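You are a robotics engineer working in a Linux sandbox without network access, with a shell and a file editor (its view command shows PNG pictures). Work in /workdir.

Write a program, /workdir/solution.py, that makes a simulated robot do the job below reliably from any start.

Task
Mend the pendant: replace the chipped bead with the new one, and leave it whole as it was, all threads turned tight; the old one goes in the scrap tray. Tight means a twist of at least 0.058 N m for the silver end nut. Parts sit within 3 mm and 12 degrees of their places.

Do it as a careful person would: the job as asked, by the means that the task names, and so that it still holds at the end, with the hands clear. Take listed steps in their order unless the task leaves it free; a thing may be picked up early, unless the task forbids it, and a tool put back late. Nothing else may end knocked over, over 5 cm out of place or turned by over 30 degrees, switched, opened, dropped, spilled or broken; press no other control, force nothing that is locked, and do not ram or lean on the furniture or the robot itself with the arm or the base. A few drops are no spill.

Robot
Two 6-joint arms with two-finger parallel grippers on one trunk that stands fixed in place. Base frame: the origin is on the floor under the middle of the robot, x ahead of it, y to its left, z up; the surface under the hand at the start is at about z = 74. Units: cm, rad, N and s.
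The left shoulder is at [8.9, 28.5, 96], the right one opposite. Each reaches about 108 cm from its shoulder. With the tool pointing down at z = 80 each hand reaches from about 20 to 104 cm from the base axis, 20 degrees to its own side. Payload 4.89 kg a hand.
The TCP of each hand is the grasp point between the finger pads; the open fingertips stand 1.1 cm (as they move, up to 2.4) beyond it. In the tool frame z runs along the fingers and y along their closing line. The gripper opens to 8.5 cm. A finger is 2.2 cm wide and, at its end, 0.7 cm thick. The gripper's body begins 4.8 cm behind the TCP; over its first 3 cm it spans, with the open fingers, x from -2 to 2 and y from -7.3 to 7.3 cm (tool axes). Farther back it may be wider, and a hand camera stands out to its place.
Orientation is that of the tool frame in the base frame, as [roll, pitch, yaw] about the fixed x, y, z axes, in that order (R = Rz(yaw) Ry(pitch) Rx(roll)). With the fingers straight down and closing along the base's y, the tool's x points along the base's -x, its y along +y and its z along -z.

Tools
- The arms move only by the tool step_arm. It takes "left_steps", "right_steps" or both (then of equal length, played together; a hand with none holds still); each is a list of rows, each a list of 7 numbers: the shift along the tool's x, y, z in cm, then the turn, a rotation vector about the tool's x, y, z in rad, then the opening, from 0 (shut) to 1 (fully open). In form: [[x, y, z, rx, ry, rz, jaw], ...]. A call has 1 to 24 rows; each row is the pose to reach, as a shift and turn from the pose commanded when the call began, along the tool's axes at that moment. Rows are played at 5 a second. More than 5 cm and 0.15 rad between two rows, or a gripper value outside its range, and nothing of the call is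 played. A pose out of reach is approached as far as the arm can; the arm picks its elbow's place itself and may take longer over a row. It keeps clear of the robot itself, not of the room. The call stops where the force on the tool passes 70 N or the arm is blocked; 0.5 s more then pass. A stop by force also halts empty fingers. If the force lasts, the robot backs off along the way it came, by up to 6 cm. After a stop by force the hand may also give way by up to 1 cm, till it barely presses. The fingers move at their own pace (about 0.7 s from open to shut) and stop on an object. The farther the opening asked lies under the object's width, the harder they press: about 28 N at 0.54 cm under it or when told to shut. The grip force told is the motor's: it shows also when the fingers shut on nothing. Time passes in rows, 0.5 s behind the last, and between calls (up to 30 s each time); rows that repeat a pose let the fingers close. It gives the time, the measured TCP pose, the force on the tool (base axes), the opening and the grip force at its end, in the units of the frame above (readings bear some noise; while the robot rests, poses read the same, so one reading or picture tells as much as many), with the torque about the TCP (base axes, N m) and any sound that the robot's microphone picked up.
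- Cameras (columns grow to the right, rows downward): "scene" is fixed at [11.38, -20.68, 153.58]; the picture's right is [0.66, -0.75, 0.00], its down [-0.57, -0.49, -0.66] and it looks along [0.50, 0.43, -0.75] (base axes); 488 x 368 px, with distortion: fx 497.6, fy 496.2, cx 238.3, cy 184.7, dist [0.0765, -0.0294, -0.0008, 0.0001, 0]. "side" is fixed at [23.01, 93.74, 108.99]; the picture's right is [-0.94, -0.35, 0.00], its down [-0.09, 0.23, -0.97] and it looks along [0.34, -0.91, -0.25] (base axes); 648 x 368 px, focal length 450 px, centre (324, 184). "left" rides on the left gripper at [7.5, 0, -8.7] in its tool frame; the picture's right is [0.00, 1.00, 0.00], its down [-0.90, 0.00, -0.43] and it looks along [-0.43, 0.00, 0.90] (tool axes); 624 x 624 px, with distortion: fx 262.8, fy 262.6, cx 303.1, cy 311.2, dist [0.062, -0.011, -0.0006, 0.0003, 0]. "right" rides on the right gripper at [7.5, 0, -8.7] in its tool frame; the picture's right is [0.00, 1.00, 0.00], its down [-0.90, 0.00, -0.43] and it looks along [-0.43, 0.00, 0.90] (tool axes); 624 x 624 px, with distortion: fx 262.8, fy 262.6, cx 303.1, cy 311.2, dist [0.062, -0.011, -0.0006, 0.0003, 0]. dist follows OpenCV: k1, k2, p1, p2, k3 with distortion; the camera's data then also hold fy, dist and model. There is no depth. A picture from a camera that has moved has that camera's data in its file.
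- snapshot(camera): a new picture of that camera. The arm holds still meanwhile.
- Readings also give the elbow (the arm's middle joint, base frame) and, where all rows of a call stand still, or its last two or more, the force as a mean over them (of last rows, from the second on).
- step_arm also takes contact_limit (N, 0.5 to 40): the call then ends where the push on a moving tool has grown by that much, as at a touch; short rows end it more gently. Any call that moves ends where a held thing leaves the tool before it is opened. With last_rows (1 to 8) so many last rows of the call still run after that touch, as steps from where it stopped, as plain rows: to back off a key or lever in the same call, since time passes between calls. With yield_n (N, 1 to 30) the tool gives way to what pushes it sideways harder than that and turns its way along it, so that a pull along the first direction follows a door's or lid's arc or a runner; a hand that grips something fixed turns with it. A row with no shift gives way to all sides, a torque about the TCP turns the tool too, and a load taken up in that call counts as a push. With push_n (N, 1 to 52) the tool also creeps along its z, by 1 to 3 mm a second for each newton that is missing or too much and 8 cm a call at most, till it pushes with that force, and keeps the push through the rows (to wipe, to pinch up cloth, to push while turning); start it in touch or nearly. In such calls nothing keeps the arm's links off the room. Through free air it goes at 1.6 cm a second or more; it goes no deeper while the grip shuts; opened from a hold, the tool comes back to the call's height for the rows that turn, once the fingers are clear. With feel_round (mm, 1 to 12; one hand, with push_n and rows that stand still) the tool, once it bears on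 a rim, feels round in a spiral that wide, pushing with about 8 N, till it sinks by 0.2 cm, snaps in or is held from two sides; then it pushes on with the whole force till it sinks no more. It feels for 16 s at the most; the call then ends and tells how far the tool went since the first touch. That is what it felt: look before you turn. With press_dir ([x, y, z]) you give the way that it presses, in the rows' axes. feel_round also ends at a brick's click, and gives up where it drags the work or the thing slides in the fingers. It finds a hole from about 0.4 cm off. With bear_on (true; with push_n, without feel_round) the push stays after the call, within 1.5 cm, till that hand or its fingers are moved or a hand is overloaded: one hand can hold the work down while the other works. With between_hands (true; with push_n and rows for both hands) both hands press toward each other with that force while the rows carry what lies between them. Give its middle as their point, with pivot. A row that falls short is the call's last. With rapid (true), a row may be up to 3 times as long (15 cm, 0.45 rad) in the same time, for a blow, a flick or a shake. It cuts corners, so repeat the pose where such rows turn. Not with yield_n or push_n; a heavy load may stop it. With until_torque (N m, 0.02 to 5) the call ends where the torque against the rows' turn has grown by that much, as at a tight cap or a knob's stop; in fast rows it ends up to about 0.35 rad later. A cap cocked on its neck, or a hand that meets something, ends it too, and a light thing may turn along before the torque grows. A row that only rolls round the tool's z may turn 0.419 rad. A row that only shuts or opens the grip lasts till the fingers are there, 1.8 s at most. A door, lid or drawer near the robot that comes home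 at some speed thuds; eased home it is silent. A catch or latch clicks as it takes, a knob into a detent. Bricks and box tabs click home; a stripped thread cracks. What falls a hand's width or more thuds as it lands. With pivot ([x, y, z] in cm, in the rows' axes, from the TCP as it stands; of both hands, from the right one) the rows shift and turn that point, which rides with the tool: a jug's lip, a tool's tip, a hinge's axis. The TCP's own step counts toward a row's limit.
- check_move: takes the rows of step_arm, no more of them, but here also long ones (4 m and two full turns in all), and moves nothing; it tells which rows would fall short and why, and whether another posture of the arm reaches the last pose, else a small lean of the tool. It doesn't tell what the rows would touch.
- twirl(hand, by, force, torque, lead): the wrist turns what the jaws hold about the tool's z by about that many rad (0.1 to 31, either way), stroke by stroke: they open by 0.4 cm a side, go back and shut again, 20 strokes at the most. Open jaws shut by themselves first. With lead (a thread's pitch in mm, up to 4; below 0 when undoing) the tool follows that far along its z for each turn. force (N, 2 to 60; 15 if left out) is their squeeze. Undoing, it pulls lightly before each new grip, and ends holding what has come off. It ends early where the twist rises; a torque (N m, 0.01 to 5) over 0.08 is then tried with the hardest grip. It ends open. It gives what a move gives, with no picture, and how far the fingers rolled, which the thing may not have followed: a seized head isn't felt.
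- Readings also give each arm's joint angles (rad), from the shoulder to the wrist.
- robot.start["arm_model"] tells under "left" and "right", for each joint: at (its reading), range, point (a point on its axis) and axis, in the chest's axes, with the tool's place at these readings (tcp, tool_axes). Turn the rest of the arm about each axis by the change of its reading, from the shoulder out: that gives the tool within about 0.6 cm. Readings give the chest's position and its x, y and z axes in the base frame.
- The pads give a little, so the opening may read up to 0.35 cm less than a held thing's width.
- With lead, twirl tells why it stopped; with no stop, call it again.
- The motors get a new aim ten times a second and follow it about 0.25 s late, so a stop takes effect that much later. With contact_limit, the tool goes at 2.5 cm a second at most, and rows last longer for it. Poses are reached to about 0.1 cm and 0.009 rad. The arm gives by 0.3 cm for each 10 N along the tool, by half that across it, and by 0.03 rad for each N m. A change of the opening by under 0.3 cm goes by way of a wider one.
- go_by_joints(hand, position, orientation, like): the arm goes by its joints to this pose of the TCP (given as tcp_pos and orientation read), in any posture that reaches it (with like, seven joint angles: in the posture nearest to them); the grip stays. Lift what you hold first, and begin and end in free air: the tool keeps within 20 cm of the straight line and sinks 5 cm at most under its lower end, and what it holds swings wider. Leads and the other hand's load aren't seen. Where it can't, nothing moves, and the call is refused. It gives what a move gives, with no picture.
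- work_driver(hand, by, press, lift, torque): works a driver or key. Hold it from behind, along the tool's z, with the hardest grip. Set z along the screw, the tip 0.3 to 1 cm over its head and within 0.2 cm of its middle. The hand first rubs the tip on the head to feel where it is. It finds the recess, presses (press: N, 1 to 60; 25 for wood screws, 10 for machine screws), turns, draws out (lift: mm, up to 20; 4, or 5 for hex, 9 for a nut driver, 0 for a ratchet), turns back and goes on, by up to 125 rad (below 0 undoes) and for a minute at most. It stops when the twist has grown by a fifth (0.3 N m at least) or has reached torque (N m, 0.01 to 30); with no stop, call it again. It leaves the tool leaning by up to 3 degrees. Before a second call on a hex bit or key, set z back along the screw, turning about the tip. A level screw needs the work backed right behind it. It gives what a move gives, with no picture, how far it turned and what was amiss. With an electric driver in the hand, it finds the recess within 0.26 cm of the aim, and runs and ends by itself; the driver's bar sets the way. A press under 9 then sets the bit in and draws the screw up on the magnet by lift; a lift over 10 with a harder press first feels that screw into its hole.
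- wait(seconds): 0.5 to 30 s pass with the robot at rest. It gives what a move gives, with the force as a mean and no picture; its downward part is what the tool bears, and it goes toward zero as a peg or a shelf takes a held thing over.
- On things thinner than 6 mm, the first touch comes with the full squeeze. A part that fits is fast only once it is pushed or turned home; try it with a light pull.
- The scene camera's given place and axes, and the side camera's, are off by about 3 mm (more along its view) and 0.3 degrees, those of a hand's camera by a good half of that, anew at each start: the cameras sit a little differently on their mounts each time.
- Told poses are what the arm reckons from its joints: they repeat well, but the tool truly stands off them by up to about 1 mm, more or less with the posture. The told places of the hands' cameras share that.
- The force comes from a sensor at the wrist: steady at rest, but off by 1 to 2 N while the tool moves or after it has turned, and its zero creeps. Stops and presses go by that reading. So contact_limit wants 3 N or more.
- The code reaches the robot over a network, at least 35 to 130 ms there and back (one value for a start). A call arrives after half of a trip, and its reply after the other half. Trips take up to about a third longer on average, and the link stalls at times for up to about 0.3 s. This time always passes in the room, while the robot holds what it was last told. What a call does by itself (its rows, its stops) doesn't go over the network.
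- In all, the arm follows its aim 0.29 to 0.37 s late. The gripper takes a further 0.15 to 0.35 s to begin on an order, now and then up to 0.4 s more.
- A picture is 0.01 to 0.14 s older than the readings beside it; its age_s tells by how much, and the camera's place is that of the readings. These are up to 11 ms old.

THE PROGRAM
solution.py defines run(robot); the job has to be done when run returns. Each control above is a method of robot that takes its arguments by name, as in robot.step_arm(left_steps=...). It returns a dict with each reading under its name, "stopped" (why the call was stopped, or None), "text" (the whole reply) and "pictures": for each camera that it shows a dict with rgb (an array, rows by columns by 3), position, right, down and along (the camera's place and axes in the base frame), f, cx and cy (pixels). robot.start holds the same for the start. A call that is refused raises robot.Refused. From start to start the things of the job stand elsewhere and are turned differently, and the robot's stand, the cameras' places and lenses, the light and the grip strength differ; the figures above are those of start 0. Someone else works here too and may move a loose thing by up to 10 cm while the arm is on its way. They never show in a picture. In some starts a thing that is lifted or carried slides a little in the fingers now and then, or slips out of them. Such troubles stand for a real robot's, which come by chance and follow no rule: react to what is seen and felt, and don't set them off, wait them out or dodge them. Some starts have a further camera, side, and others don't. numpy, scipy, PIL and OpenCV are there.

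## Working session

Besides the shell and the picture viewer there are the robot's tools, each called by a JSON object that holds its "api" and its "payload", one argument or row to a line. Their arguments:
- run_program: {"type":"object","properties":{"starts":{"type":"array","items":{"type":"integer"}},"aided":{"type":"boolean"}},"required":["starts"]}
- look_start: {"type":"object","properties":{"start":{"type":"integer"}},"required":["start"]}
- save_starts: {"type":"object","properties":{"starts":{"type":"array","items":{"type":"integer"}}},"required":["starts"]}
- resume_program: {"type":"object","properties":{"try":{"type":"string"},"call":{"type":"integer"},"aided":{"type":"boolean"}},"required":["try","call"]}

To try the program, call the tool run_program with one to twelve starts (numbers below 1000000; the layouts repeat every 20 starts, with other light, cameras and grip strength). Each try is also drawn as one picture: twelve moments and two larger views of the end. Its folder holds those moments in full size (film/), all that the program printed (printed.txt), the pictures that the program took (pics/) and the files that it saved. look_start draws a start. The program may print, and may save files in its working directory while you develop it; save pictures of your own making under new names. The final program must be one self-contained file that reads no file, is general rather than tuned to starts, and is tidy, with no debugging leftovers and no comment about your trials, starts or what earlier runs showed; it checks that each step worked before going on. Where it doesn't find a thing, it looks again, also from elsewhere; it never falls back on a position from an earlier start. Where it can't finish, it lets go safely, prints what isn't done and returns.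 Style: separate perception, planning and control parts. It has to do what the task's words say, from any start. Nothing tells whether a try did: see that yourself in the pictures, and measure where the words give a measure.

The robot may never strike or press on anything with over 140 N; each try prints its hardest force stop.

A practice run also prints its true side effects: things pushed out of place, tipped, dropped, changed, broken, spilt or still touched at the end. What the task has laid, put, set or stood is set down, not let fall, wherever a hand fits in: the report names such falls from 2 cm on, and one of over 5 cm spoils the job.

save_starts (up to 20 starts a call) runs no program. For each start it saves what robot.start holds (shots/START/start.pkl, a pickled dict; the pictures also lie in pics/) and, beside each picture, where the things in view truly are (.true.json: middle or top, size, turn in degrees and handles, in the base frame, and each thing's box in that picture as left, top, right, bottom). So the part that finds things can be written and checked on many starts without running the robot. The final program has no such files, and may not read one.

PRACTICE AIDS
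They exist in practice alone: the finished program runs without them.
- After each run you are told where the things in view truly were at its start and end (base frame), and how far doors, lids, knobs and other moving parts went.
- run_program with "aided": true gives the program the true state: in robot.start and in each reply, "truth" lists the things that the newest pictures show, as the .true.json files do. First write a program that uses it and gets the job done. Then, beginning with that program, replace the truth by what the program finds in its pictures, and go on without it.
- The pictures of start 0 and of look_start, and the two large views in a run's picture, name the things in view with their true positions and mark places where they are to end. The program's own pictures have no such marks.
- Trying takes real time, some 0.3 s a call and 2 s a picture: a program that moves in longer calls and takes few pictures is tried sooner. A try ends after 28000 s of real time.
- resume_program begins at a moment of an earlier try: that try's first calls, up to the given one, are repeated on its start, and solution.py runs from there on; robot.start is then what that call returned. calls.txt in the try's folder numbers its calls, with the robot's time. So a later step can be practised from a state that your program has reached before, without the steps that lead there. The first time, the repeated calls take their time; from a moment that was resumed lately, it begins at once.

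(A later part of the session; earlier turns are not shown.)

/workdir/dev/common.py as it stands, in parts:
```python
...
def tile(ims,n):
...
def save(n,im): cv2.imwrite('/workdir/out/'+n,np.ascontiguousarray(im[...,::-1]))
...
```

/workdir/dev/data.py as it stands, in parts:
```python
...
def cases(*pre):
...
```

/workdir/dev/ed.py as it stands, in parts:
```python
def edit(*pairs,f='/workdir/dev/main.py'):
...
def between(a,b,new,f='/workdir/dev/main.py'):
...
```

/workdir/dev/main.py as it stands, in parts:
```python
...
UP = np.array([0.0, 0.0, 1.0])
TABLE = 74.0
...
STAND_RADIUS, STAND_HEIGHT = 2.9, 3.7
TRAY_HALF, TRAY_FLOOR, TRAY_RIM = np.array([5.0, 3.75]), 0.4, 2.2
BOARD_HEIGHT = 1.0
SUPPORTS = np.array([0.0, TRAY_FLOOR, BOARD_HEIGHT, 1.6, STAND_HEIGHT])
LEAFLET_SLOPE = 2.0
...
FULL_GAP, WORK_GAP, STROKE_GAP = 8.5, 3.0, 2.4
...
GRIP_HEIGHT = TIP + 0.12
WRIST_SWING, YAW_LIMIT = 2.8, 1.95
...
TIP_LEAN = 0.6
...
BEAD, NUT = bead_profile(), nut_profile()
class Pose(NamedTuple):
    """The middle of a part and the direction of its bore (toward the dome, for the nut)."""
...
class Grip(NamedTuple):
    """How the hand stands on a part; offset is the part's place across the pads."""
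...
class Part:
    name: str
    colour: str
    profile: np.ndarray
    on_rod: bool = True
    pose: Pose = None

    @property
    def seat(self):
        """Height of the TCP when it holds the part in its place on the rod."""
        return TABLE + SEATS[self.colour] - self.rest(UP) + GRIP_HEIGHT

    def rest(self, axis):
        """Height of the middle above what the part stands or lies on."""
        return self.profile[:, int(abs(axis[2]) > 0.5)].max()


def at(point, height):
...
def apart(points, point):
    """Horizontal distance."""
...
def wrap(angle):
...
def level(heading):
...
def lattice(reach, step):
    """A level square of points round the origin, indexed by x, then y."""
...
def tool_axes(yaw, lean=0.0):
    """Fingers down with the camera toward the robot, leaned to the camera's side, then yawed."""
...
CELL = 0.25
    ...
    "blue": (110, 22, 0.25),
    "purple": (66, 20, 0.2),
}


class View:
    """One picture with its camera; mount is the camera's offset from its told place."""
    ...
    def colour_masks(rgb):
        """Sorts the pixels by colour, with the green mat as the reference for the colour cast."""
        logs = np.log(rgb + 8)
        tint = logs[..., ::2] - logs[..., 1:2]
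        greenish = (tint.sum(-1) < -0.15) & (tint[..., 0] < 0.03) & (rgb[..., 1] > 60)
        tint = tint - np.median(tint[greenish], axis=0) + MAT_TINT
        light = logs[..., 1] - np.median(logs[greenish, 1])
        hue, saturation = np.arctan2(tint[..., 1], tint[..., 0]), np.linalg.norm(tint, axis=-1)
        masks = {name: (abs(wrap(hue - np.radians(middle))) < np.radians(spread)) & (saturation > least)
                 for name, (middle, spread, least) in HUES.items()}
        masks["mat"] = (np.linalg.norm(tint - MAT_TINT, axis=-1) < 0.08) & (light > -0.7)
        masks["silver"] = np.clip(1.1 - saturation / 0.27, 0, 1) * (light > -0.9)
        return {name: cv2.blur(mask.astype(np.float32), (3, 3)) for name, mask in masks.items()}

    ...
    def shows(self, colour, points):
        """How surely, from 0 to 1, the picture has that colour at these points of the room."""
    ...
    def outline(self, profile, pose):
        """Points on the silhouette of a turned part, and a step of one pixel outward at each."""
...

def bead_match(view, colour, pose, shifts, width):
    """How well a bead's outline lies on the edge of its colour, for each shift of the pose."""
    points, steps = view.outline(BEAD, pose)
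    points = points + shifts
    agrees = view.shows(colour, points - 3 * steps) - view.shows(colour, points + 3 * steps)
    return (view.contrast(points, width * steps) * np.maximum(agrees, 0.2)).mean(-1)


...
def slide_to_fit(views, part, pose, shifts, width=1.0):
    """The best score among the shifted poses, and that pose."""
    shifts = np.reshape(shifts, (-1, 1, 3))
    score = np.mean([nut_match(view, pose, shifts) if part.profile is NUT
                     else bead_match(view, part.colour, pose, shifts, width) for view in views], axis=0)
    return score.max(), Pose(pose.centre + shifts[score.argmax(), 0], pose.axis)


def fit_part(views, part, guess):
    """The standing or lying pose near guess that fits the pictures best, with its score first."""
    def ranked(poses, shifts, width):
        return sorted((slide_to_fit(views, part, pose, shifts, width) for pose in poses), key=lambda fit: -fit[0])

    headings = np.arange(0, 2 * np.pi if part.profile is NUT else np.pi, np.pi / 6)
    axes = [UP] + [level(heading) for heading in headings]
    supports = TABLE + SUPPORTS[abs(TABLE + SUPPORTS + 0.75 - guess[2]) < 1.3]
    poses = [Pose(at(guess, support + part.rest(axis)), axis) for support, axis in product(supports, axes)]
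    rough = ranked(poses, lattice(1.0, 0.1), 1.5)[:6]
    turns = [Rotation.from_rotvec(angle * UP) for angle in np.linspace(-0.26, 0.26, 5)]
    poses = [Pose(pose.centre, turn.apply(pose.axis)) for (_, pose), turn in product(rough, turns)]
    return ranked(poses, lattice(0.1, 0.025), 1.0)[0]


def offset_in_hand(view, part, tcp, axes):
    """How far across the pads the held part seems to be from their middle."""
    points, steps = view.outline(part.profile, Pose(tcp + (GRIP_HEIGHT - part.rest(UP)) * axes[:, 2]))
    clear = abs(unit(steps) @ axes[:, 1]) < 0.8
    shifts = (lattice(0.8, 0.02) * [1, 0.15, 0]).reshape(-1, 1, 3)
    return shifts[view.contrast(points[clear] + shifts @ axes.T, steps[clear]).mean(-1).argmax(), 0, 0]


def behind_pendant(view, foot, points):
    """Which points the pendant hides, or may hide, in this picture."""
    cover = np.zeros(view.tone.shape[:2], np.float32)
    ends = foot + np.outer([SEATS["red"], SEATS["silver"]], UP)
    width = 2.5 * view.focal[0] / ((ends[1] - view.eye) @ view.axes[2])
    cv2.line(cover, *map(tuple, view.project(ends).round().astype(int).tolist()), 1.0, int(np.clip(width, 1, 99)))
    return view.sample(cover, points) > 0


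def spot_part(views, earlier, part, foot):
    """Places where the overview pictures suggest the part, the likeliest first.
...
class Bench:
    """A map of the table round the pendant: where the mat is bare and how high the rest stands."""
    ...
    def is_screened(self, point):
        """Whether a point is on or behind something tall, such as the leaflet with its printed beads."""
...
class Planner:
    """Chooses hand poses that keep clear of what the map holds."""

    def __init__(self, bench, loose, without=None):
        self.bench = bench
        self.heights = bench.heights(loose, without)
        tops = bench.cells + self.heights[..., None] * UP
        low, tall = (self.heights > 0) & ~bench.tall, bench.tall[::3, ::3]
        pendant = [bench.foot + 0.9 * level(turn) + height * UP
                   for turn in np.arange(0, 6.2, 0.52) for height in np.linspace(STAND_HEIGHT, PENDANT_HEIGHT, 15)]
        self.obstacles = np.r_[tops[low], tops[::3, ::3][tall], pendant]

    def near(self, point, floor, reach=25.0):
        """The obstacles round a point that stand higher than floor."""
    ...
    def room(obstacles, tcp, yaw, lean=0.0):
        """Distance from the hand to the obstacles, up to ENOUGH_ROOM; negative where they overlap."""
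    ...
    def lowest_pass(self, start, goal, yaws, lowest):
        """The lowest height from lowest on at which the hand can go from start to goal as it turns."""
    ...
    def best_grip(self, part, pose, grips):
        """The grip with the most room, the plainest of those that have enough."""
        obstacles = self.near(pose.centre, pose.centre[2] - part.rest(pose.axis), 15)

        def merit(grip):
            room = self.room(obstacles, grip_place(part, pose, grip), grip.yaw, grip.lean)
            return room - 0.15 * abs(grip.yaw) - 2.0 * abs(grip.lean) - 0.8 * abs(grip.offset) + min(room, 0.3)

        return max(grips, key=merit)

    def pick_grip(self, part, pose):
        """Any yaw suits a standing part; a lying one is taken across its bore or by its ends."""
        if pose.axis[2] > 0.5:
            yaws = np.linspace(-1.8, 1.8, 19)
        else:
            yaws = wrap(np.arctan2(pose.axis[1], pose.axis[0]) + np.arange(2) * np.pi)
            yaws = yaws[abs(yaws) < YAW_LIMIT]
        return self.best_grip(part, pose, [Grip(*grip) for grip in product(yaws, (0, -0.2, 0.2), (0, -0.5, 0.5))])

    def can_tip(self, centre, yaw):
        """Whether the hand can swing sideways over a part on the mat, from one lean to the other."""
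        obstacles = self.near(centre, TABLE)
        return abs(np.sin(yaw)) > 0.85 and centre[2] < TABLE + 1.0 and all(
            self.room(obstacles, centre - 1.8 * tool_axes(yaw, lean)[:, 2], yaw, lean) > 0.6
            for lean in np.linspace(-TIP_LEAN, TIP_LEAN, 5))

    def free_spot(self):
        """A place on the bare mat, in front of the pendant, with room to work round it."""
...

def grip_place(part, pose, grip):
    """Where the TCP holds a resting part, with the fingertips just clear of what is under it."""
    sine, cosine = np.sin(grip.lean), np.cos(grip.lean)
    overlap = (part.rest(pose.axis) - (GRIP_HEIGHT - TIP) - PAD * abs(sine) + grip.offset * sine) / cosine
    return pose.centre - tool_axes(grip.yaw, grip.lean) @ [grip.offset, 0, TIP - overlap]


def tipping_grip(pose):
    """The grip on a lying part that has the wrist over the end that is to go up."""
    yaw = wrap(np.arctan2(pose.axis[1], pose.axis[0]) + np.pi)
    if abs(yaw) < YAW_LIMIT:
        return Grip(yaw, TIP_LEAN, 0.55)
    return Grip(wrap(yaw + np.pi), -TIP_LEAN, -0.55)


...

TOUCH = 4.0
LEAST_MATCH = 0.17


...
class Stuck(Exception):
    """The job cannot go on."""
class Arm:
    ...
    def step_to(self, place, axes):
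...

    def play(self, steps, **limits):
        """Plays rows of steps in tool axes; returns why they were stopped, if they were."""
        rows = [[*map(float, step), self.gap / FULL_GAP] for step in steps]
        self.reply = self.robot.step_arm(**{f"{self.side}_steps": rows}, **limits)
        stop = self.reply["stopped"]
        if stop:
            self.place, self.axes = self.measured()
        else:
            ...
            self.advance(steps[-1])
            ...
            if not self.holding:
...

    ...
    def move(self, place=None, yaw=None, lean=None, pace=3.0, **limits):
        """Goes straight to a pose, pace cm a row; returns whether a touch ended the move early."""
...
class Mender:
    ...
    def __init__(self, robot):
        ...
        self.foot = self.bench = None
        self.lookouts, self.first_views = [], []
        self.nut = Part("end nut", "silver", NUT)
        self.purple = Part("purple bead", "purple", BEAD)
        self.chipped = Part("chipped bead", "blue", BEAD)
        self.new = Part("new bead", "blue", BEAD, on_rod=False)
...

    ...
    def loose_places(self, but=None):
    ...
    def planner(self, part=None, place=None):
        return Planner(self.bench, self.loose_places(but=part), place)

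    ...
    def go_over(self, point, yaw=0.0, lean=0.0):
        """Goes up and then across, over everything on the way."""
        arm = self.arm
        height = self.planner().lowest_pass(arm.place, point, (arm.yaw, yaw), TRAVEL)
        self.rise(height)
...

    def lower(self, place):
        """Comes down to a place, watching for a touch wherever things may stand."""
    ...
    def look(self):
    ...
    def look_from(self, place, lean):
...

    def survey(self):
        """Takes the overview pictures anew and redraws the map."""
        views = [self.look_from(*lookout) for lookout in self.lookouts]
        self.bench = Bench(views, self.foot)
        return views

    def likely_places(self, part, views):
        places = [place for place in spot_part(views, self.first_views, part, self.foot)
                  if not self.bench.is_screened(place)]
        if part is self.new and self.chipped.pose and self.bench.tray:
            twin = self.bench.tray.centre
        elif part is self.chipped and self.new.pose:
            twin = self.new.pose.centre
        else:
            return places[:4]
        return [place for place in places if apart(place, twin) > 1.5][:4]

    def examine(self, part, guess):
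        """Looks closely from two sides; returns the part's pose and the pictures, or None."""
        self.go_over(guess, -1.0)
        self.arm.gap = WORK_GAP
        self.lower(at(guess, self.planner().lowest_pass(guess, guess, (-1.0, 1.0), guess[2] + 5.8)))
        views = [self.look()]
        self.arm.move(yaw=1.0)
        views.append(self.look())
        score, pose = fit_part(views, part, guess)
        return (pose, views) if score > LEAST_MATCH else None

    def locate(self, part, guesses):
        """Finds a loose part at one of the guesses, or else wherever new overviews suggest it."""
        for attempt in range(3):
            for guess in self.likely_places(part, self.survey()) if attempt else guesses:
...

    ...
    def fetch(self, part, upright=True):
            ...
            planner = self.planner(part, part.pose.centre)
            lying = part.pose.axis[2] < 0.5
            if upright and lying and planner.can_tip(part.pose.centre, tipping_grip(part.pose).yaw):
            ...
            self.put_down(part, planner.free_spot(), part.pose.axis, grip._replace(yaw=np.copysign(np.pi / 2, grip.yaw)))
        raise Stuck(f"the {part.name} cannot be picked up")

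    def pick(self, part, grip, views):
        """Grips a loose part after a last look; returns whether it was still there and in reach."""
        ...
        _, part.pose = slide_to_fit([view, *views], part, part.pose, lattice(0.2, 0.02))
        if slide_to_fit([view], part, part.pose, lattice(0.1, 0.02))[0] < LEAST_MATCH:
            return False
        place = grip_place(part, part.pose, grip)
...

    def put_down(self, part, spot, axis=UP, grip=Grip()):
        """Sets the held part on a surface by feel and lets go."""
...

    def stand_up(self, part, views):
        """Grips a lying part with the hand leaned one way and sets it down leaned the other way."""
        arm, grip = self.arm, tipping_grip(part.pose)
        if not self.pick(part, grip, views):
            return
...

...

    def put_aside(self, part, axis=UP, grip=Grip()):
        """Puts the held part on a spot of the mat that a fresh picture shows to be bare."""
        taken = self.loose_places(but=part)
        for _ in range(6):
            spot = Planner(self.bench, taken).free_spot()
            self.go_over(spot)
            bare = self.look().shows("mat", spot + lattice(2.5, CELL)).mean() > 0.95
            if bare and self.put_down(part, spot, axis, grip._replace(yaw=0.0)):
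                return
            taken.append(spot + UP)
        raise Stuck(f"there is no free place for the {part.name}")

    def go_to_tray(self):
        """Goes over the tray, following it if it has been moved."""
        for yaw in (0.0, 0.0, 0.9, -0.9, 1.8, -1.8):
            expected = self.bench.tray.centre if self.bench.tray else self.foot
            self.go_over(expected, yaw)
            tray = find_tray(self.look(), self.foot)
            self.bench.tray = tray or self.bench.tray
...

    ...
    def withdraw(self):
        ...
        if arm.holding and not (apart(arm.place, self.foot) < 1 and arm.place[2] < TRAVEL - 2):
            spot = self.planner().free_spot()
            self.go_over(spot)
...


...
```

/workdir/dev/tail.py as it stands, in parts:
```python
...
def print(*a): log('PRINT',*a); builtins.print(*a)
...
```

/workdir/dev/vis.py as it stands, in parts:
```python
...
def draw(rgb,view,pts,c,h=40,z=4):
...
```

```bash
cd /workdir/dev && cat tail.py mk.sh ed.py common.py data.py u5.py u6.py vis.py; ls ../runs | tail -30
```

```text
# ---------------- development wrapper ----------------
import pickle, traceback, time, functools, builtins
np.set_printoptions(precision=2,suppress=True,linewidth=200)
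LOG=open('log.txt','w',buffering=1); TR={}; ST=dict(n=0,depth=0,M=None,drops=0,stack=[])
def log(*a): builtins.print(' '*ST['depth'],*a,file=LOG)
def print(*a): log('PRINT',*a); builtins.print(*a)
NAMES={'end nut':'silver end nut'}
def upd(r):
    for t in r.get('truth',[]): TR[t['name']]=t
def tru(p):
    t=TR.get(NAMES.get(p.name,p.name)); return t and (t['centre'],t['tilt'],t['yaw'])
def fmt(x):
    if isinstance(x,Part): return f'<{x.name} {tru(x) or ""}>'
    if isinstance(x,View): return 'V%d'%x.n
    if isinstance(x,(list,tuple)): return '('+' '.join(fmt(y) for y in x)+')'
    if isinstance(x,(float,np.floating)): return '%.2f'%x
    if isinstance(x,(Mender,Arm,Planner,Bench)): return ''
    if isinstance(x,str): return ' / '.join(l[:110] for l in x.split('\n') if not l.startswith(('left','right','chest','time')))
    return str(x)
def traced(f):
    @functools.wraps(f)
    def g(*a,**k):
        ST['depth']+=1; ST['stack'].append(f.__name__)
        try: r=f(*a,**k)
        except Exception as e: r='EXC '+repr(e); raise
        finally:
            ST['depth']-=1; ST['stack'].pop(); A=ST['M'].arm
            log('%.0f'%A.reply['time'],f.__name__,fmt(a),'->',fmt(r),'@',A.read('tcp_pos'),'op',A.read('opening'),A.read('finger_force'))
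        return r
    return g
for _n in 'calibrate fit_part offset_in_hand pendant_stands'.split(): globals()[_n]=traced(globals()[_n])
for _n in 'likely_places after_slip is_threaded pick put_down stand_up park scrap take_off thread screw_on go_to_tray in_tray nut_is_seated'.split():
    if hasattr(Mender,_n): setattr(Mender,_n,traced(getattr(Mender,_n)))
for _n in 'feel twirl'.split(): setattr(Arm,_n,traced(getattr(Arm,_n)))
def _look(self):
    r=self.robot.snapshot(camera='left'); upd(r); ST['n']+=1
    r.update(truth=list(TR.values()),tcp=self.arm.measured(),mount=self.mount,foot=self.foot,by=[f.name for f in traceback.extract_stack()[-4:-1]])
    pickle.dump(r,open('v%d.pkl'%ST['n'],'wb')); v=View(r['pictures']['left'],self.mount); v.n=ST['n']; return v
Mender.look=_look
_init=Mender.__init__
def _i(self,robot): _init(self,robot); ST['M']=self
Mender.__init__=_i
class Proxy:
    def __init__(s,r): s.r=r; s.rng=np.random.default_rng(SEED+int(r.start['pictures']['left']['rgb'].sum())); s.plan=None; s.src=None
    def __getattr__(s,n): return getattr(s.r,n)
    def step_arm(s,**k):
        A=ST['M'].arm; rows=k.get('left_steps')
        if rows and not A.holding: s.plan=None
        elif rows and DROP and ST['drops']<MAXDROP:
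            if s.plan is None: s.plan=s.rng.uniform(1.5,20) if s.rng.random()<DROP else 1e9
            d=np.cumsum(np.linalg.norm(np.diff(np.r_[[[0,0,0]],np.array(rows)[:,:3]],axis=0),axis=1))
            if d[-1]>s.plan:
                i=int(np.argmax(d>s.plan)); ST['drops']+=1; s.plan=1e9; log('INJECT drop at',A.place+A.axes@rows[i][:3])
                rows=(rows+[rows[-1]]*5)[:max(len(rows),min(24,i+5))]
                k['left_steps']=[r[:6]+[.33 if j>=i else r[6]] for j,r in enumerate(rows)]
                r=s.r.step_arm(**k); r2=s.r.step_arm(left_steps=[[0]*7]); r2['stopped']=r['stopped']; upd(r2); return r2
            s.plan-=d[-1]
        r=s.r.step_arm(**k); upd(r); t=fmt(r['text'])
        if t and 'as much as was asked' not in t or 'heard' in t: log('NOTE',r['time'],t,r['left_tcp_pos'],r['left_force'])
        elif t and 'feel' not in ST['stack']: log('TOUCH',r['time'],r['left_tcp_pos'],r['left_force'])
        return r
_run=run
def run(robot):
    try: _run(Proxy(robot))
    except Exception: log(traceback.format_exc()); builtins.print(traceback.format_exc()[-400:])
#!/bin/bash
cd /workdir/dev; (cat main.py; echo "DROP,MAXDROP,SEED=${1:-0},${2:-0},${3:-0}"; cat tail.py) > ../solution.py; python3 -m py_compile ../solution.py; rm -rf ../__pycache__; date
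def edit(*pairs,f='/workdir/dev/main.py'):
    s=open(f).read()
    for a,b in zip(pairs[::2],pairs[1::2]):
        assert s.count(a)==1,(s.count(a),a)
        s=s.replace(a,b)
    open(f,'w').write(s)
def between(a,b,new,f='/workdir/dev/main.py'):
    s=open(f).read(); assert s.count(a)==1,(s.count(a),a); i=s.index(a); j=s.index(b,i+1); open(f,'w').write(s[:i]+new+s[j:])
import pickle, json, glob, numpy as np, cv2
def load(s):
    st=pickle.load(open(f'/workdir/shots/{s}/start.pkl','rb'))
    T={}
    for f in glob.glob(f'/workdir/shots/{s}/pics/*.true.json'):
        for t in json.load(open(f))['things']: T[t['name']]=t
    return st,T
def tile(ims,n):
    h=max(i.shape[0] for i in ims); w=max(i.shape[1] for i in ims)
    r=(len(ims)+n-1)//n
    o=np.zeros((r*h,n*w,3),np.uint8)
    for k,i in enumerate(ims):
        if i.ndim==2: i=np.dstack([i]*3)
        o[k//n*h:k//n*h+i.shape[0],k%n*w:k%n*w+i.shape[1]]=i
    return o
def save(n,im): cv2.imwrite('/workdir/out/'+n,np.ascontiguousarray(im[...,::-1]))
def pk(run,n):
    r=pickle.load(open(glob.glob(f'/workdir/runs/{run}/{n}.pkl')[0],'rb'))
    return list(r['pictures'].values())[0],{t['name']:t for t in r.get('truth',[])}
def runs(*pre): 
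    import os
    return [os.path.basename(d) for p in pre for d in sorted(glob.glob(f'/workdir/runs/{p}_*'),key=lambda d:int(d.split('start')[1]))]
def rec(run,n):
    r=pickle.load(open(f'/workdir/runs/{run}/v{n}.pkl','rb')); r['T']={t['name']:t for t in r['truth']}; r['p']=r['pictures']['left']; return r
from common import *
import main as m
PARTS={'end nut':('silver',m.NUT),'new bead':('blue',m.BEAD),'purple bead':('purple',m.BEAD),'chipped bead':('blue',m.BEAD)}
def cases(*pre):
    for r in runs(*pre):
        for l in open(f'/workdir/runs/{r}/log.txt'):
            if 'DATA' in l:
                name,n,ax,_=eval(l.split('DATA')[1]); R=[rec(r,n+i) for i in range(3)]; t=R[0]['T']['silver end nut' if name=='end nut' else name]
                if t['centre']!=R[2]['T'][t['name']]['centre']: continue
                a=m.UP if t['tilt']<45 else m.level(np.radians(t['yaw']+90))
                if ax is not None and a@ax<0: a=-a
                yield r,n,m.Part(name,*PARTS[name]),m.Pose(np.array(t['centre'])+[0,0,.03],a),R,ax is not None
from data import *
from main import *
import sys,time
np.set_printoptions(precision=2,suppress=True)
rng=np.random.default_rng(0)
for r,n,part,pose,R,k in cases(*sys.argv[1:]):
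    V=[View(x['p'],x['mount']) for x in R]; t=time.time()
    s,q=fit_part(V[:2],part,pose.centre+rng.uniform(-.4,.4,3))
    up=slide_to_fit(V[:2],part,Pose(at(q.centre,q.centre[2]-part.rest(q.axis)+part.rest(UP))),lattice(.5,.03))[0]
    ly=[slide_to_fit(V[:2],part,Pose(at(q.centre,q.centre[2]-part.rest(q.axis)+part.rest(a)),a),lattice(.4,.04))[0] for a in ([level(h) for h in np.arange(0,6.2,.52)] if q.axis[2]>.5 else [-q.axis,np.cross(q.axis,UP)])]
    d=np.degrees(np.arccos(np.clip(q.axis@pose.axis,-1,1))); d=d if k and part.profile is NUT else min(d,180-d)
    print(r[9:],n,part.name[:6],'up' if pose.axis[2]>.5 else 'ly','z%.0f'%R[0]['tcp'][0][2],'%.2f'%s,q.centre-pose.centre,'%.0f deg'%d,'up %.2f alt %.2f'%(up,max(ly) if part.profile is NUT or len(ly)>2 else ly[1]),'3rd %.2f'%slide_to_fit(V[2:],part,q,lattice(.1,.02))[0], '' if part.profile is NUT else 'asnut %.2f'%fit_part(V[:2],Part('','silver',NUT),pose.centre)[0])
from data import *
from main import *
np.set_printoptions(precision=1,suppress=True)
for r in runs('015'):
    for l in open(f'/workdir/runs/{r}/log.txt'):
        if 'SURVEY' in l:
            n=int(l.split()[-1]); R=[rec(r,n+i) for i in range(4)]; mt=R[0]['mount']; f=R[0]['foot']
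            V=[View(x['p'],mt) for x in R]; E=[View(rec(r,1+i)['p'],mt) for i in range(4)]; B=Bench(V,f); out=[]
            for name in (PARTS if 'all' in l else ['end nut']):
                c=R[3]['T']['silver end nut' if name=='end nut' else name]['centre']
                pl=[p for p in spot_part(V,E,Part(name,*PARTS[name]),f) if not B.is_screened(p)]
                d=[apart(p,np.array(c)) for p in pl]; i=int(np.argmin(d)) if d else None
                out.append(f'{name[:3]} {i}/{len(pl)} {pl[i]-c if d else ""}')
            print(r[9:],n,*out)
import numpy as np, cv2
def draw(rgb,view,pts,c,h=40,z=4):
    u, v = np.clip(np.round(view.project(c)).astype(int),0,623)
    im = cv2.resize(np.pad(rgb, ((h, h), (h, h), (0, 0)))[v:v + 2 * h, u:u + 2 * h], None, fx=z, fy=z, interpolation=cv2.INTER_CUBIC)
    for P,col in zip(pts,((255,255,0),(255,0,0))):
        for q in view.project(P).reshape(-1, 2)[::2]:
            cv2.circle(im, tuple(np.round((q - [u - h, v - h] + .5) * z - .5).astype(int).tolist()), 1, col, -1)
    return im
010_start13
010_start14
010_start15
010_start16
010_start22
010_start26
010_start7
010_start8
010_start9
011_start10
011_start4
012_start20
012_start21
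012_start23
012_start25
012_start28
012_start32
012_start37
012_start38
013_start20
013_start21
014_start23
014_start28
015_start21
015_start25
015_start28
015_start33
015_start42
015_start51
016_start42
```

```bash
cd /workdir/dev && cat > u7.py <<'E'
from data import *
from main import *
from vis import draw
ims=[];ims2=[]
for r,n,part,pose,R,k in cases('015'):
    if part.colour!='blue': continue
    for x in R[:2]:
        v=View(x['p'],x['mount'])
        (ims if part.name[0]=='c' else ims2).append(draw(x['p']['rgb'],v,[],pose.centre,h=26,z=3))
print(len(ims),len(ims2))
save('a.png',tile(ims[:8]+ims2[::max(1,len(ims2)//8)][:8],8))
E
python3 u7.py; cat ../runs/014_start23/log.txt | cut -c1-220 | head -70
```

```text
8 22
 34 calibrate ((V5 V6 V7) [51.12 10.88 74.  ]) -> ([51.   10.96 74.  ] [ 0.05 -0.05] 0.01) @ [51.1, 10.86, 89.52] op 2.96 0.1
 34 likely_places ( <new bead ([59.0, 35.1, 74.6], 0, 110.0)> (V1 V2 V3 V4)) -> ([59.25 35.21 74.8 ]) @ [51.1, 10.86, 89.52] op 2.96 0.1
 48 fit_part ((V8 V9) <new bead ([59.0, 35.1, 74.6], 0, 110.0)> [59.25 35.21 74.8 ]) -> (0.62 ([59.05 35.06 74.65] [0. 0. 1.])) @ [59.34, 35.17, 80.57] op 2.96 0.1
   62 twirl ( -1.50) -> fingers rolled: -1.501 / strokes: 2 @ [51.03, 10.98, 86.98] op 2.29 0.0
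   142 pendant_stands (V10 [51.   10.96 74.  ]) -> True @ [50.98, 10.92, 88.11] op 1.47 37.6
  143 take_off ( <end nut ([51.0, 10.9, 87.7], 0, 83.0)>) -> None @ [50.98, 10.93, 89.45] op 1.47 37.9
   158 feel ( [41.12 12.88 75.82]) -> True @ [41.14, 12.9, 76.57] op 1.47 37.6
  161 put_down ( <end nut ([41.2, 12.9, 74.8], 0, -58.0)> [41.12 12.88 74.  ] [0. 0. 1.] (0.00 0.00 0.00)) -> True @ [41.18, 12.88, 80.56] op 3.0 0.2
 161 park ( <end nut ([41.2, 12.9, 74.8], 0, -58.0)>) -> True @ [41.18, 12.88, 80.56] op 3.0 0.2
  169 take_off ( <purple bead ([51.0, 10.9, 87.7], 0, -87.0)>) -> None @ [50.98, 10.93, 89.57] op 1.81 37.8
   182 feel ( [41.12 18.88 75.82]) -> True @ [41.11, 18.87, 76.47] op 1.81 37.7
  185 put_down ( <purple bead ([41.1, 18.9, 74.6], 0, -87.0)> [41.12 18.88 74.  ] [0. 0. 1.] (0.00 0.00 0.00)) -> True @ [41.12, 18.84, 80.44] op 2.96 0.0
 185 park ( <purple bead ([41.1, 18.9, 74.6], 0, -87.0)>) -> True @ [41.12, 18.84, 80.44] op 2.96 0.0
  195 take_off ( <chipped bead ([51.0, 10.9, 87.6], 0, -87.0)>) -> None @ [50.96, 10.95, 89.48] op 1.81 37.5
  198 go_to_tray () -> ([50.   -8.04 74.4 ] [[ 0. -1.]
 [ 1.  0.]
 [ 0.  0.]]) @ [49.97, -7.87, 89.45] op 1.81 37.9
   207 feel ( [50.   -8.04 76.22]) -> True @ [50.05, -8.07, 76.96] op 1.81 37.8
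  210 put_down ( <chipped bead ([50.0, -8.1, 75.0], 0, -87.0)> [50.   -8.04 74.4 ] [0. 0. 1.] (0.00 0.00 0.00)) -> True @ [50.04, -8.04, 80.93] op 2.96 0.1
 210 scrap ( <chipped bead ([50.0, -8.1, 75.0], 0, -87.0)>) -> True @ [50.04, -8.04, 80.93] op 2.96 0.1
  223 fit_part ((V15 V16) <new bead ([59.0, 35.1, 74.6], 0, 110.0)> [59.05 35.06 74.65]) -> (0.63 ([59.05 35.06 74.65] [0. 0. 1.])) @ [59.04, 35.04, 80.51] op 2.96 0.1
   231 feel ( [59.07 35.06 76.52] 0.30) -> False @ [59.05, 35.05, 76.55] op 2.96 0.0
  233 pick ( <new bead ([59.0, 35.0, 74.7], 0, 109.0)> (0.00 0 0) (V15 V16)) -> True @ [59.05, 35.05, 76.55] op 1.72 37.5
  NOTE 237.8 heard: thud / stopped in row 9 (left hand): the held thing left the tool; the commanded pose is now the measured one [55.71, 25.14, 89.56] [-1.3, 0.4, -0.5]
 240 thread ( <new bead ([57.6, 30.8, 74.6], 0, 108.0)>) -> EXC Slipped() @ [55.73, 25.19, 89.55] op 0.0 30.5
 PRINT The new bead is not in the fingers; looking for it.
 241 after_slip ( <new bead ([57.6, 30.8, 74.6], 0, 108.0)>) -> None @ [55.73, 25.19, 89.55] op 3.0 0.0
  260 likely_places ( <new bead ([57.6, 30.8, 74.6], 0, 108.0)> (V18 V19 V20 V21)) -> ([57.75 30.71 74.8 ]) @ [55.09, 2.85, 103.94] op 8.53 0.1
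  273 fit_part ((V22 V23) <new bead ([57.6, 30.8, 74.6], 0, 108.0)> [57.75 30.71 74.8 ]) -> (0.62 ([57.68 30.73 74.65] [0. 0. 1.])) @ [57.76, 30.75, 80.6] op 2.96 0.0
   281 feel ( [57.7  30.73 76.52] 0.30) -> False @ [57.75, 30.77, 76.53] op 2.96 0.0
  283 pick ( <new bead ([57.6, 30.8, 74.7], 0, 108.0)> (0.00 0 0) (V22 V23)) -> True @ [57.75, 30.78, 76.53] op 1.72 37.8
  290 pendant_stands (V25 [51.   10.96 74.  ]) -> True @ [50.98, 10.96, 89.38] op 1.72 38.0
  290 offset_in_hand (V25 <new bead ([50.9, 11.0, 87.5], 1, 108.0)> [50.98 10.96 89.38] [[-1. -0. -0.]
 [-0.  1.  0.]
 [ 0.  0. -1.]]) -> 0.06 @ [50.98, 10.96, 89.38] op 1.72 38.0
  299 feel ( [51.03 10.96 83.81]) -> True @ [51.11, 10.99, 84.17] op 1.72 37.7
  303 is_threaded ( <new bead ([51.0, 11.0, 82.4], 0, 108.0)> V26) -> True @ [51.0, 10.95, 89.49] op 3.04 0.1
 303 thread ( <new bead ([51.0, 11.0, 82.4], 0, 108.0)>) -> True @ [51.0, 10.95, 89.49] op 3.04 0.1
  315 fit_part ((V27 V28) <purple bead ([38.3, 13.0, 74.6], 0, -88.0)> [41.12 18.88 74.65]) -> (0.04 ([42.23 18.77 75.89] [-0.13  0.99  0.  ])) @ [41.13, 18.82, 80.45] op 3.04 0.0
  334 likely_places ( <purple bead ([38.3, 13.0, 74.6], 0, -88.0)> (V29 V30 V31 V32)) -> ([38.25 12.96 74.8 ] [50.25 -8.04 75.8 ]) @ [55.16, 2.88, 103.95] op 8.48 0.1
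  347 fit_part ((V33 V34) <purple bead ([38.3, 13.0, 74.6], 0, -88.0)> [38.25 12.96 74.8 ]) -> (0.49 ([38.3  13.01 74.65] [0. 0. 1.])) @ [38.25, 12.95, 80.64] op 3.04 0.2
   355 feel ( [38.32 13.01 76.52] 0.30) -> False @ [38.4, 13.01, 76.54] op 3.04 0.1
  357 pick ( <purple bead ([38.2, 13.0, 74.7], 0, -88.0)> (0.00 0 0) (V33 V34)) -> True @ [38.39, 13.02, 76.55] op 1.81 37.2
  363 pendant_stands (V36 [51.   10.96 74.  ]) -> True @ [50.95, 11.0, 89.49] op 1.81 37.4
  363 offset_in_hand (V36 <purple bead ([50.8, 11.0, 87.6], 0, -88.0)> [50.95 11.   89.49] [[-1.  0.  0.]
 [ 0.  1. -0.]
 [-0. -0. -1.]]) -> 0.06 @ [50.95, 11.0, 89.49] op 1.81 37.4
  370 feel ( [51.03 10.96 85.11]) -> True @ [51.08, 10.94, 85.68] op 1.81 38.0
  374 is_threaded ( <purple bead ([51.0, 11.0, 83.7], 0, -88.0)> V37) -> True @ [50.95, 10.9, 89.48] op 2.96 0.1
 374 thread ( <purple bead ([51.0, 11.0, 83.7], 0, -88.0)>) -> True @ [50.95, 10.9, 89.48] op 2.96 0.1
  385 fit_part ((V38 V39) <end nut ([41.2, 12.9, 74.8], 0, -58.0)> [41.12 12.88 74.83]) -> (0.29 ([41.2  12.9  74.74] [ 0.38 -0.92  0.  ])) @ [41.12, 12.85, 80.63] op 3.0 0.1
   400 feel ( [41.22 12.88 76.52] 0.30) -> False @ [41.17, 12.91, 76.47] op 2.96 0.0
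  402 pick ( <end nut ([41.2, 12.9, 74.8], 0, -58.0)> (-1.18 0 0) (V38 V39)) -> True @ [41.18, 12.91, 76.47] op 1.47 38.3
   414 feel ( [41.   12.96 75.82]) -> True @ [41.03, 12.97, 76.48] op 1.47 38.4
  417 put_down ( <end nut ([41.0, 13.0, 74.8], 0, -81.0)> [41.   12.96 74.  ] [ 0.38 -0.92  0.  ] (-1.57 0 0)) -> True @ [41.02, 12.98, 80.47] op 2.96 0.0
  429 fit_part ((V41 V42) <end nut ([41.0, 13.0, 74.8], 0, -81.0)> [41.   12.96 74.74]) -> (0.30 ([40.25 13.88 75.74] [-0.92  0.38  0.  ])) @ [41.0, 12.93, 80.57] op 2.96 0.1
   438 feel ( [40.23 13.82 77.52] 0.30) -> False @ [40.21, 13.82, 77.57] op 2.96 0.0
  442 pick ( <end nut ([41.2, 13.4, 74.8], 0, -80.0)> (-0.39 0 0) (V41 V42)) -> EXC Slipped() @ [40.22, 13.77, 78.0] op 0.0 27.5
 442 screw_on ( <end nut ([41.2, 13.4, 74.8], 0, -80.0)>) -> EXC Slipped() @ [40.22, 13.77, 78.0] op 0.0 27.5
 PRINT The end nut is not in the fingers; looking for it.
 443 after_slip ( <end nut ([41.2, 13.4, 74.8], 0, -80.0)>) -> None @ [40.21, 13.78, 78.02] op 3.0 0.0
  462 likely_places ( <end nut ([41.2, 13.4, 74.8], 0, -80.0)> (V44 V45 V46 V47)) -> ([49.75 -8.29 74.8 ] [41.25 13.21 74.8 ] [88.75 22.46 75.8 ] [73.   21.46 75.8 ]) @ [55.08, 2.86, 104.01] op 8.53 0.0
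  476 fit_part ((V48 V49) <end nut ([41.2, 13.4, 74.8], 0, -80.0)> [49.75 -8.29 74.8 ]) -> (0.35 ([50.18 -8.12 75.14] [0.99 0.13 0.  ])) @ [49.77, -8.32, 80.63] op 3.04 0.1
   484 feel ( [50.2  -8.14 76.92] 0.30) -> False @ [50.17, -8.18, 76.96] op 3.04 0.1
  486 pick ( <end nut ([41.2, 13.4, 74.8], 0, -80.0)> (0.13 0 0) (V48 V49)) -> True @ [50.17, -8.18, 76.95] op 1.81 38.0
   NOTE 492.4 heard: thud / stopped in row 15 (left hand): the held thing left the tool; the commanded pose is now the measured one [42.86, 8.68, 89.44] [1.8, 0.2, -3.3]
  494 put_down ( <end nut ([41.2, 13.4, 74.8], 0, -80.0)> [41.   12.96 74.  ] [0.99 0.13 0.  ] (1.57 0 0)) -> EXC Slipped() @ [42.82, 8.7, 89.49] op 0.0 28.7
 494 screw_on ( <end nut ([41.2, 13.4, 74.8], 0, -80.0)>) -> EXC Slipped() @ [42.82, 8.7, 89.49] op 0.0 28.7
 PRINT The end nut is not in the fingers; looking for it.
 496 after_slip ( <end nut ([41.2, 13.4, 74.8], 0, -80.0)>) -> None @ [42.82, 8.7, 89.49] op 3.0 0.1
```

View /workdir/out/a.png

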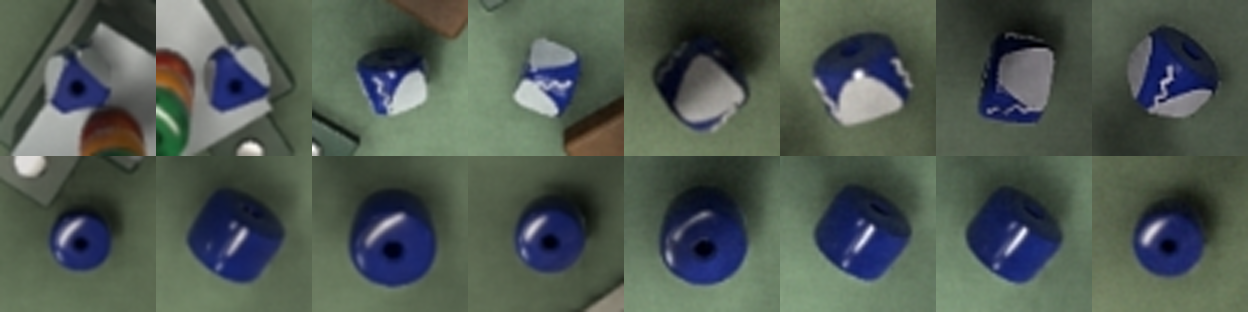

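```bash
cd /workdir/dev && cp main.py main_v1.py && cat > e1.py <<'E'
from ed import *
edit('BOARD_HEIGHT = 1.0\nSUPPORTS = np.array([0.0, TRAY_FLOOR, BOARD_HEIGHT, 1.6, STAND_HEIGHT])',
     'BOARD_HEIGHT = 1.2\nSUPPORTS = np.array([0.0, TRAY_FLOOR, BOARD_HEIGHT, 1.7, STAND_HEIGHT])')
between('def fit_part(','def offset_in_hand','''def fit_part(views, part, guess):
    """The standing or lying pose near guess that fits the pictures best, with its score first."""
    def merit(fit):
        score, pose = fit
        on_mat = pose.centre[2] - part.rest(pose.axis) < TABLE + 0.1
        return score + 0.03 * on_mat + 0.05 * pose.axis[2] * (part.profile is BEAD)

    def ranked(poses, shifts, width):
        return sorted((slide_to_fit(views, part, pose, shifts, width) for pose in poses), key=merit, reverse=True)

    headings = np.arange(0, 2 * np.pi if part.profile is NUT else np.pi, np.pi / 6)
    axes = [UP] + [level(heading) for heading in headings]
    supports = TABLE + SUPPORTS[abs(TABLE + SUPPORTS + 0.75 - guess[2]) < 1.3]
    poses = [Pose(at(guess, support + part.rest(axis)), axis) for support, axis in product(supports, axes)]
    rough = ranked(poses, lattice(1.0, 0.1), 1.5)[:6]
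    turns = [Rotation.from_rotvec(angle * UP) for angle in np.linspace(-0.26, 0.26, 5)]
    poses = [Pose(pose.centre, turn.apply(pose.axis)) for (_, pose), turn in product(rough, turns)]
    return ranked(poses, lattice(0.1, 0.025), 1.0)[0]


def colour_share(views, part, pose):
    """How much of the part's silhouette has its colour."""
    shares = []
    for view in views:
        rim, _ = view.outline(part.profile, pose)
        inside = pose.centre + np.sqrt(np.linspace(0.05, 0.75, 8))[:, None, None] * (rim - pose.centre)
        shares.append(view.shows(part.colour, inside).mean())
    return np.mean(shares)


''')
E
python3 e1.py; cat > u5.py <<'E'
from data import *
from main import *
import sys,time
np.set_printoptions(precision=2,suppress=True)
rng=np.random.default_rng(0)
for r,n,part,pose,R,k in cases(*sys.argv[1:]):
    if part.profile is NUT: continue
    V=[View(x['p'],x['mount']) for x in R]; t=time.time()
    s,q=fit_part(V[:2],part,pose.centre+rng.uniform(-.4,.4,3))
    d=np.degrees(np.arccos(np.clip(q.axis@pose.axis,-1,1))); d=d if k and part.profile is NUT else min(d,180-d)
    print(r[9:],n,part.name[:6],'up' if pose.axis[2]>.5 else 'ly','z%.0f'%R[0]['tcp'][0][2],'%.2f'%s,q.centre-pose.centre,'%.0f deg'%d,'share %.2f'%colour_share(V[:2],part,q))
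E
python3 u5.py 015 | sort -k3,3
```

```text
21 58 chippe up z90 0.35 [-0.03  0.02  0.12] 0 deg share 0.65
25 55 chippe ly z85 0.34 [-0.7   0.81  0.36] 83 deg share 0.29
42 29 chippe ly z80 0.33 [ 0.   -0.   -0.04] 7 deg share 0.41
51 52 chippe ly z80 0.36 [-0.01 -0.05 -0.04] 3 deg share 0.53
21 36 new be up z88 0.58 [0.06 0.02 0.02] 0 deg share 0.86
21 39 new be ly z80 0.62 [ 0.04  0.03 -0.04] 2 deg share 0.94
21 42 new be up z80 0.58 [0.09 0.01 0.02] 0 deg share 0.90
21 52 new be up z85 0.56 [0.07 0.08 0.02] 0 deg share 0.90
25 36 new be up z80 0.58 [0.06 0.04 0.02] 0 deg share 0.93
25 39 new be ly z80 0.63 [ 0.02  0.09 -0.04] 1 deg share 0.93
25 49 new be ly z80 0.62 [-0.01  0.01 -0.04] 4 deg share 0.93
42 13 new be up z85 0.59 [-0.02 -0.03  0.02] 0 deg share 0.90
42 23 new be up z80 0.56 [-0.01 -0.01  0.02] 0 deg share 0.89
51 36 new be up z82 0.64 [ 0.01 -0.04  0.02] 0 deg share 0.93
51 46 new be up z80 0.60 [ 0.04 -0.01  0.02] 0 deg share 0.91
21 55 purple up z85 0.49 [0.04 0.03 0.02] 0 deg share 0.88
25 52 purple ly z80 0.50 [ 0.06  0.05 -0.04] 3 deg share 0.91
42 26 purple ly z86 0.50 [ 0.01 -0.09 -0.04] 4 deg share 0.88
51 49 purple ly z85 0.50 [ 0.02  0.   -0.04] 0 deg share 0.92
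```

```bash
cd /workdir/dev && cat > e2.py <<'E'
from ed import *
edit('''    profile: np.ndarray
    on_rod: bool = True
''','''    profile: np.ndarray
    chipped: bool = False
    on_rod: bool = True
''',
'''        return {name: cv2.blur(''','''        masks["chipped"] = np.maximum(masks["blue"], masks["silver"] > 0.45)
        return {name: cv2.blur(''',
'''def bead_match(view, colour, pose, shifts, width):
    """How well a bead's outline lies on the edge of its colour, for each shift of the pose."""
''','''def bead_match(view, bead, pose, shifts, width):
    """How well a bead's outline lies on the edge of its colour, for each shift of the pose."""
    colour = "chipped" if bead.chipped else bead.colour
''',
'bead_match(view, part.colour, pose','bead_match(view, part, pose',
'Part("chipped bead", "blue", BEAD)','Part("chipped bead", "blue", BEAD, chipped=True)')
E
python3 e2.py; sed -i "s/'chipped bead':('blue',m.BEAD)/'chipped bead':('blue',m.BEAD,True)/" data.py; python3 u5.py 015 | grep chipp
```

```text
21 58 chippe up z90 0.34 [-0.23  0.17  0.36] 90 deg share 0.51
25 55 chippe ly z85 0.54 [ 0.05 -0.01 -0.04] 0 deg share 0.46
42 29 chippe ly z80 0.49 [-0.05  0.02 -0.04] 1 deg share 0.41
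51 52 chippe ly z80 0.50 [ 0.02 -0.1  -0.04] 3 deg share 0.54
```

```bash
cd /workdir/dev && cat > e3.py <<'E'
from ed import *
between('def colour_share(','def offset_in_hand','''def colour_share(view, part, pose):
    """How much of the part's silhouette has its colour."""
    rim, _ = view.outline(part.profile, pose)
    inside = pose.centre + np.sqrt(np.linspace(0.05, 0.75, 8))[:, None, None] * (rim - pose.centre)
    return view.shows(part.colour, inside).mean()


def recognise(views, part, guess):
    """The part's pose if it is near guess, or None; the chipped bead is told by its white patches."""
    score, pose = fit_part(views, part, guess)
    share = max(colour_share(view, part, pose) for view in views)
    is_twin = part.colour == "blue" and part.chipped != (share < 0.77)
    return pose if score > LEAST_MATCH[part.colour] and share > 0.25 and not is_twin else None


''')
edit('''    "purple": (66, 20, 0.2),
}
''','''    "purple": (66, 20, 0.2),
}
LEAST_MATCH = {"blue": 0.2, "purple": 0.2, "silver": 0.6}
''','TOUCH = 4.0\nLEAST_MATCH = 0.17\n','TOUCH = 4.0\n')

edit('''    """Chooses hand poses that keep clear of what the map holds."""

    def __init__(self, bench, loose, without=None):
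        self.bench = bench
''','''    """Chooses hand poses that keep clear of what the map holds; reaches tells which the arm can take."""

    def __init__(self, bench, reaches, loose, without=None):
        self.bench, self.reaches = bench, reaches
''',
'''        """The grip with the most room, the plainest of those that have enough."""''',
'''        """The reachable grip with the most room, the plainest of those that have enough, or None."""''',
'''        return max(grips, key=merit)
''','''        ranked = sorted(grips, key=merit, reverse=True)
        return next((grip for grip in ranked if self.reaches(grip_place(part, pose, grip), *grip[:2])), None)
''',
'a lying one is taken across its bore or by its ends','a lying one is taken across its bore',
'product(yaws, (0, -0.2, 0.2), (0, -0.5, 0.5))])','product(yaws, leans, (0, -0.5, 0.5))])',
'''        return self.best_grip(part, pose, [Grip(*grip) for''','''        leans = (0, -0.2, 0.2, -0.4)
        return self.best_grip(part, pose, [Grip(*grip) for''')
between('    def can_tip(','def grip_place','''    def can_tip(self, centre, yaw, swing=TIP_LEAN):
        """Whether the hand can swing over a part on the mat, from one lean to the other."""
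        obstacles = self.near(centre, TABLE)
        way = [(centre - 1.8 * tool_axes(yaw, lean)[:, 2], yaw, lean) for lean in np.linspace(-swing, swing, 5)]
        return (abs(yaw) < YAW_LIMIT and centre[2] < TABLE + 1.0
                and all(self.room(obstacles, *hand) > 0.6 for hand in way)
                and all(self.reaches(*hand) for hand in way[::2]))

    def tipping_grip(self, pose):
        """A grip on a lying part that has the wrist over the end that is to go up, or None."""
        heading = np.arctan2(pose.axis[1], pose.axis[0])
        grips = (Grip(wrap(heading + np.pi), TIP_LEAN, 0.55), Grip(heading, -TIP_LEAN, -0.55))
        return next((grip for grip in grips if self.can_tip(pose.centre, grip.yaw)), None)

    def free_spots(self):
        """Places on the bare mat with room round them, the handiest first."""
        cells = self.bench.cells[::6, ::6].reshape(-1, 3)
        space = ndimage.distance_transform_edt(self.heights == 0)[::6, ::6].ravel() * CELL
        cost = apart(cells, self.bench.foot + [-9.5, 2, 0]) + 6 * np.maximum(5 - space, 0)
        return (cells[index] for index in np.argsort(cost)[:200]
                if space[index] > 2.5 and self.reaches(cells[index] + GRIP_HEIGHT * UP, 0.0, 0.1))

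    def tipping_spots(self):
        """Free places where a part that lies across the robot's front can be stood up."""
        return (spot for spot in self.free_spots()
                if all(self.can_tip(spot + 0.8 * UP, yaw, TIP_LEAN + 0.08) for yaw in (1.4, -1.4)))


''')
between('''

def tipping_grip(pose):''','''

# =====''','')

edit('''    def play(self, steps''','''    def reaches(self, place, yaw, lean=0.0):
        row = [*map(float, self.step_to(place, tool_axes(yaw, lean))), self.gap / FULL_GAP]
        return "every row is in reach" in self.robot.check_move(**{f"{self.side}_steps": [row]})["text"]

    def play(self, steps''',
'return Planner(self.bench, self.loose_places(but=part), place)','return Planner(self.bench, self.arm.reaches, self.loose_places(but=part), place)')

between('    def survey(','    def locate(','''    def survey(self):
        """Takes the overview pictures anew and redraws the map."""
        views = [self.look_from(*lookout) for lookout in self.lookouts]
        self.bench = Bench(views, self.foot)
        if self.scrapped and self.bench.tray:
            self.chipped.pose = Pose(self.bench.tray.centre + self.chipped.rest(UP) * UP)
        return views

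    def likely_places(self, part, views):
        """Where to look for a part; the places at which other parts were left come last."""
        others = self.loose_places(but=part)
        places = [place for place in spot_part(views, self.first_views, part, self.foot)
                  if not self.bench.is_screened(place)]
        return sorted(places[:5], key=lambda place: any(apart(place, other) < 1.3 for other in others))

    def examine(self, part, guess):
        """Looks closely from two sides; returns the part's pose and the pictures, or None."""
        places = (guess + [shift, 0, 5.8] for shift in (0, 2, 4, 6))
        place = next((place for place in places if self.arm.reaches(place, 0.0)), None)
        if place is None:
            return None
        self.go_over(place, -1.0)
        self.arm.gap = WORK_GAP
        self.lower(at(place, self.planner().lowest_pass(place, place, (-1.0, 1.0), place[2])))
        views = [self.look()]
        self.arm.move(yaw=1.0)
        views.append(self.look())
        pose = recognise(views, part, guess)
        return pose and (pose, views)

''')
edit('''        self.lookouts, self.first_views = [], []
''','''        self.lookouts, self.first_views = [], []
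        self.scrapped = False
''')
between('''            lying = part.pose.axis[2] < 0.5''','''        raise Stuck(f"the {part.name} cannot be picked up")''','''            to_tip = upright and part.pose.axis[2] < 0.5
            grip = to_tip and planner.tipping_grip(part.pose)
            if grip:
                self.stand_up(part, grip, views)
                continue
            grip = planner.pick_grip(part, part.pose)
            if not grip or not self.pick(part, grip, views):
                continue
            if not upright or not (to_tip or grip.lean or grip.offset):
                return part.pose, grip
            self.put_aside(part, part.pose.axis, grip)
''')
edit('< LEAST_MATCH:\n            return False','< 0.9 * LEAST_MATCH[part.colour]:\n            return False',
'''    def stand_up(self, part, views):''','''    def stand_up(self, part, grip, views):''',
'''        arm, grip = self.arm, tipping_grip(part.pose)
''','''        arm = self.arm
''')
between('    def put_aside(','    def go_to_tray','''    def put_aside(self, part, axis=UP, grip=Grip()):
        """Puts the held part where a fresh picture shows bare mat; a lying one where it can be stood up."""
        lying = axis[2] < 0.5
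        grip = grip._replace(yaw=np.copysign(lying * np.pi / 2, grip.yaw))
        taken = self.loose_places(but=part)
        for _ in range(6):
            planner = Planner(self.bench, self.arm.reaches, taken)
            spot = next(planner.tipping_spots() if lying else planner.free_spots(), None)
            if spot is None:
                break
            self.go_over(spot)
            bare = self.look().shows("mat", spot + lattice(2.5, CELL)).mean() > 0.95
            if bare and self.put_down(part, spot, axis, grip):
                return
            taken.append(spot + UP)
        raise Stuck(f"there is no free place for the {part.name}")

''')
edit('spot = self.planner().free_spot()','spot = next(self.planner().free_spots(), at(arm.place, TABLE))')
E
python3 e3.py; python3 -c "import main"; grep -n "check_move" x16.py | head; head -c 1500 ../runs/016_start42/log.txt; cat ../runs/016_start42/printed.txt | head -20 | cut -c1-300
```

```text
10:                r=robot.check_move(left_steps=[[*map(float,A.step_to(q,tool_axes(yaw,lean))),.3] for q in (at(p,89.5),p)])
 {'stopped': None, 'text': 'every row is in reach', 'every row is in reach': '', 'pictures': {}}
 {'stopped': None, 'text': 'left hand would fall short: row 2 (row 2: the arm would meet the other arm; short by 9.4 cm and 0.0 rad; no clear posture reaches the last pose from here; it does with the tool turned by [-0.367, 0.314, 0.209] rad about the base axes)', 'left hand would fall short': 'row 2 (row 2: the arm would meet the other arm; short by 9.4 cm and 0.0 rad; no clear posture reaches the last pose from here; it does with the tool turned by [-0.367, 0.314, 0.209] rad about the base axes)', 'pictures': {}}
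 22 .XXX. .XXX. .XXX. .XXX. .XXX. XXXX. XXXX. XXXX. XXXX. XXXX.
 26 ...X. ...X. ...X. ..XX. ..XX. ..XX. X.XX. X.XX. XXXX. XXXX.
 30 ...X. ...X. ...X. ...X. ..XX. ..XX. ..XX. X.XX. X.XX. XX.X.
 34 ..... ..... ..... ..... ..... ...X. ...X. ...X. ...X. ...X.
 38 ..... ..... ..... ..... ..... ..... ...X. ...X. ...X. ...X.
 42 ..... ..... ..... ..... ..... ..... ...X. ...X. ...X. ...X.
```

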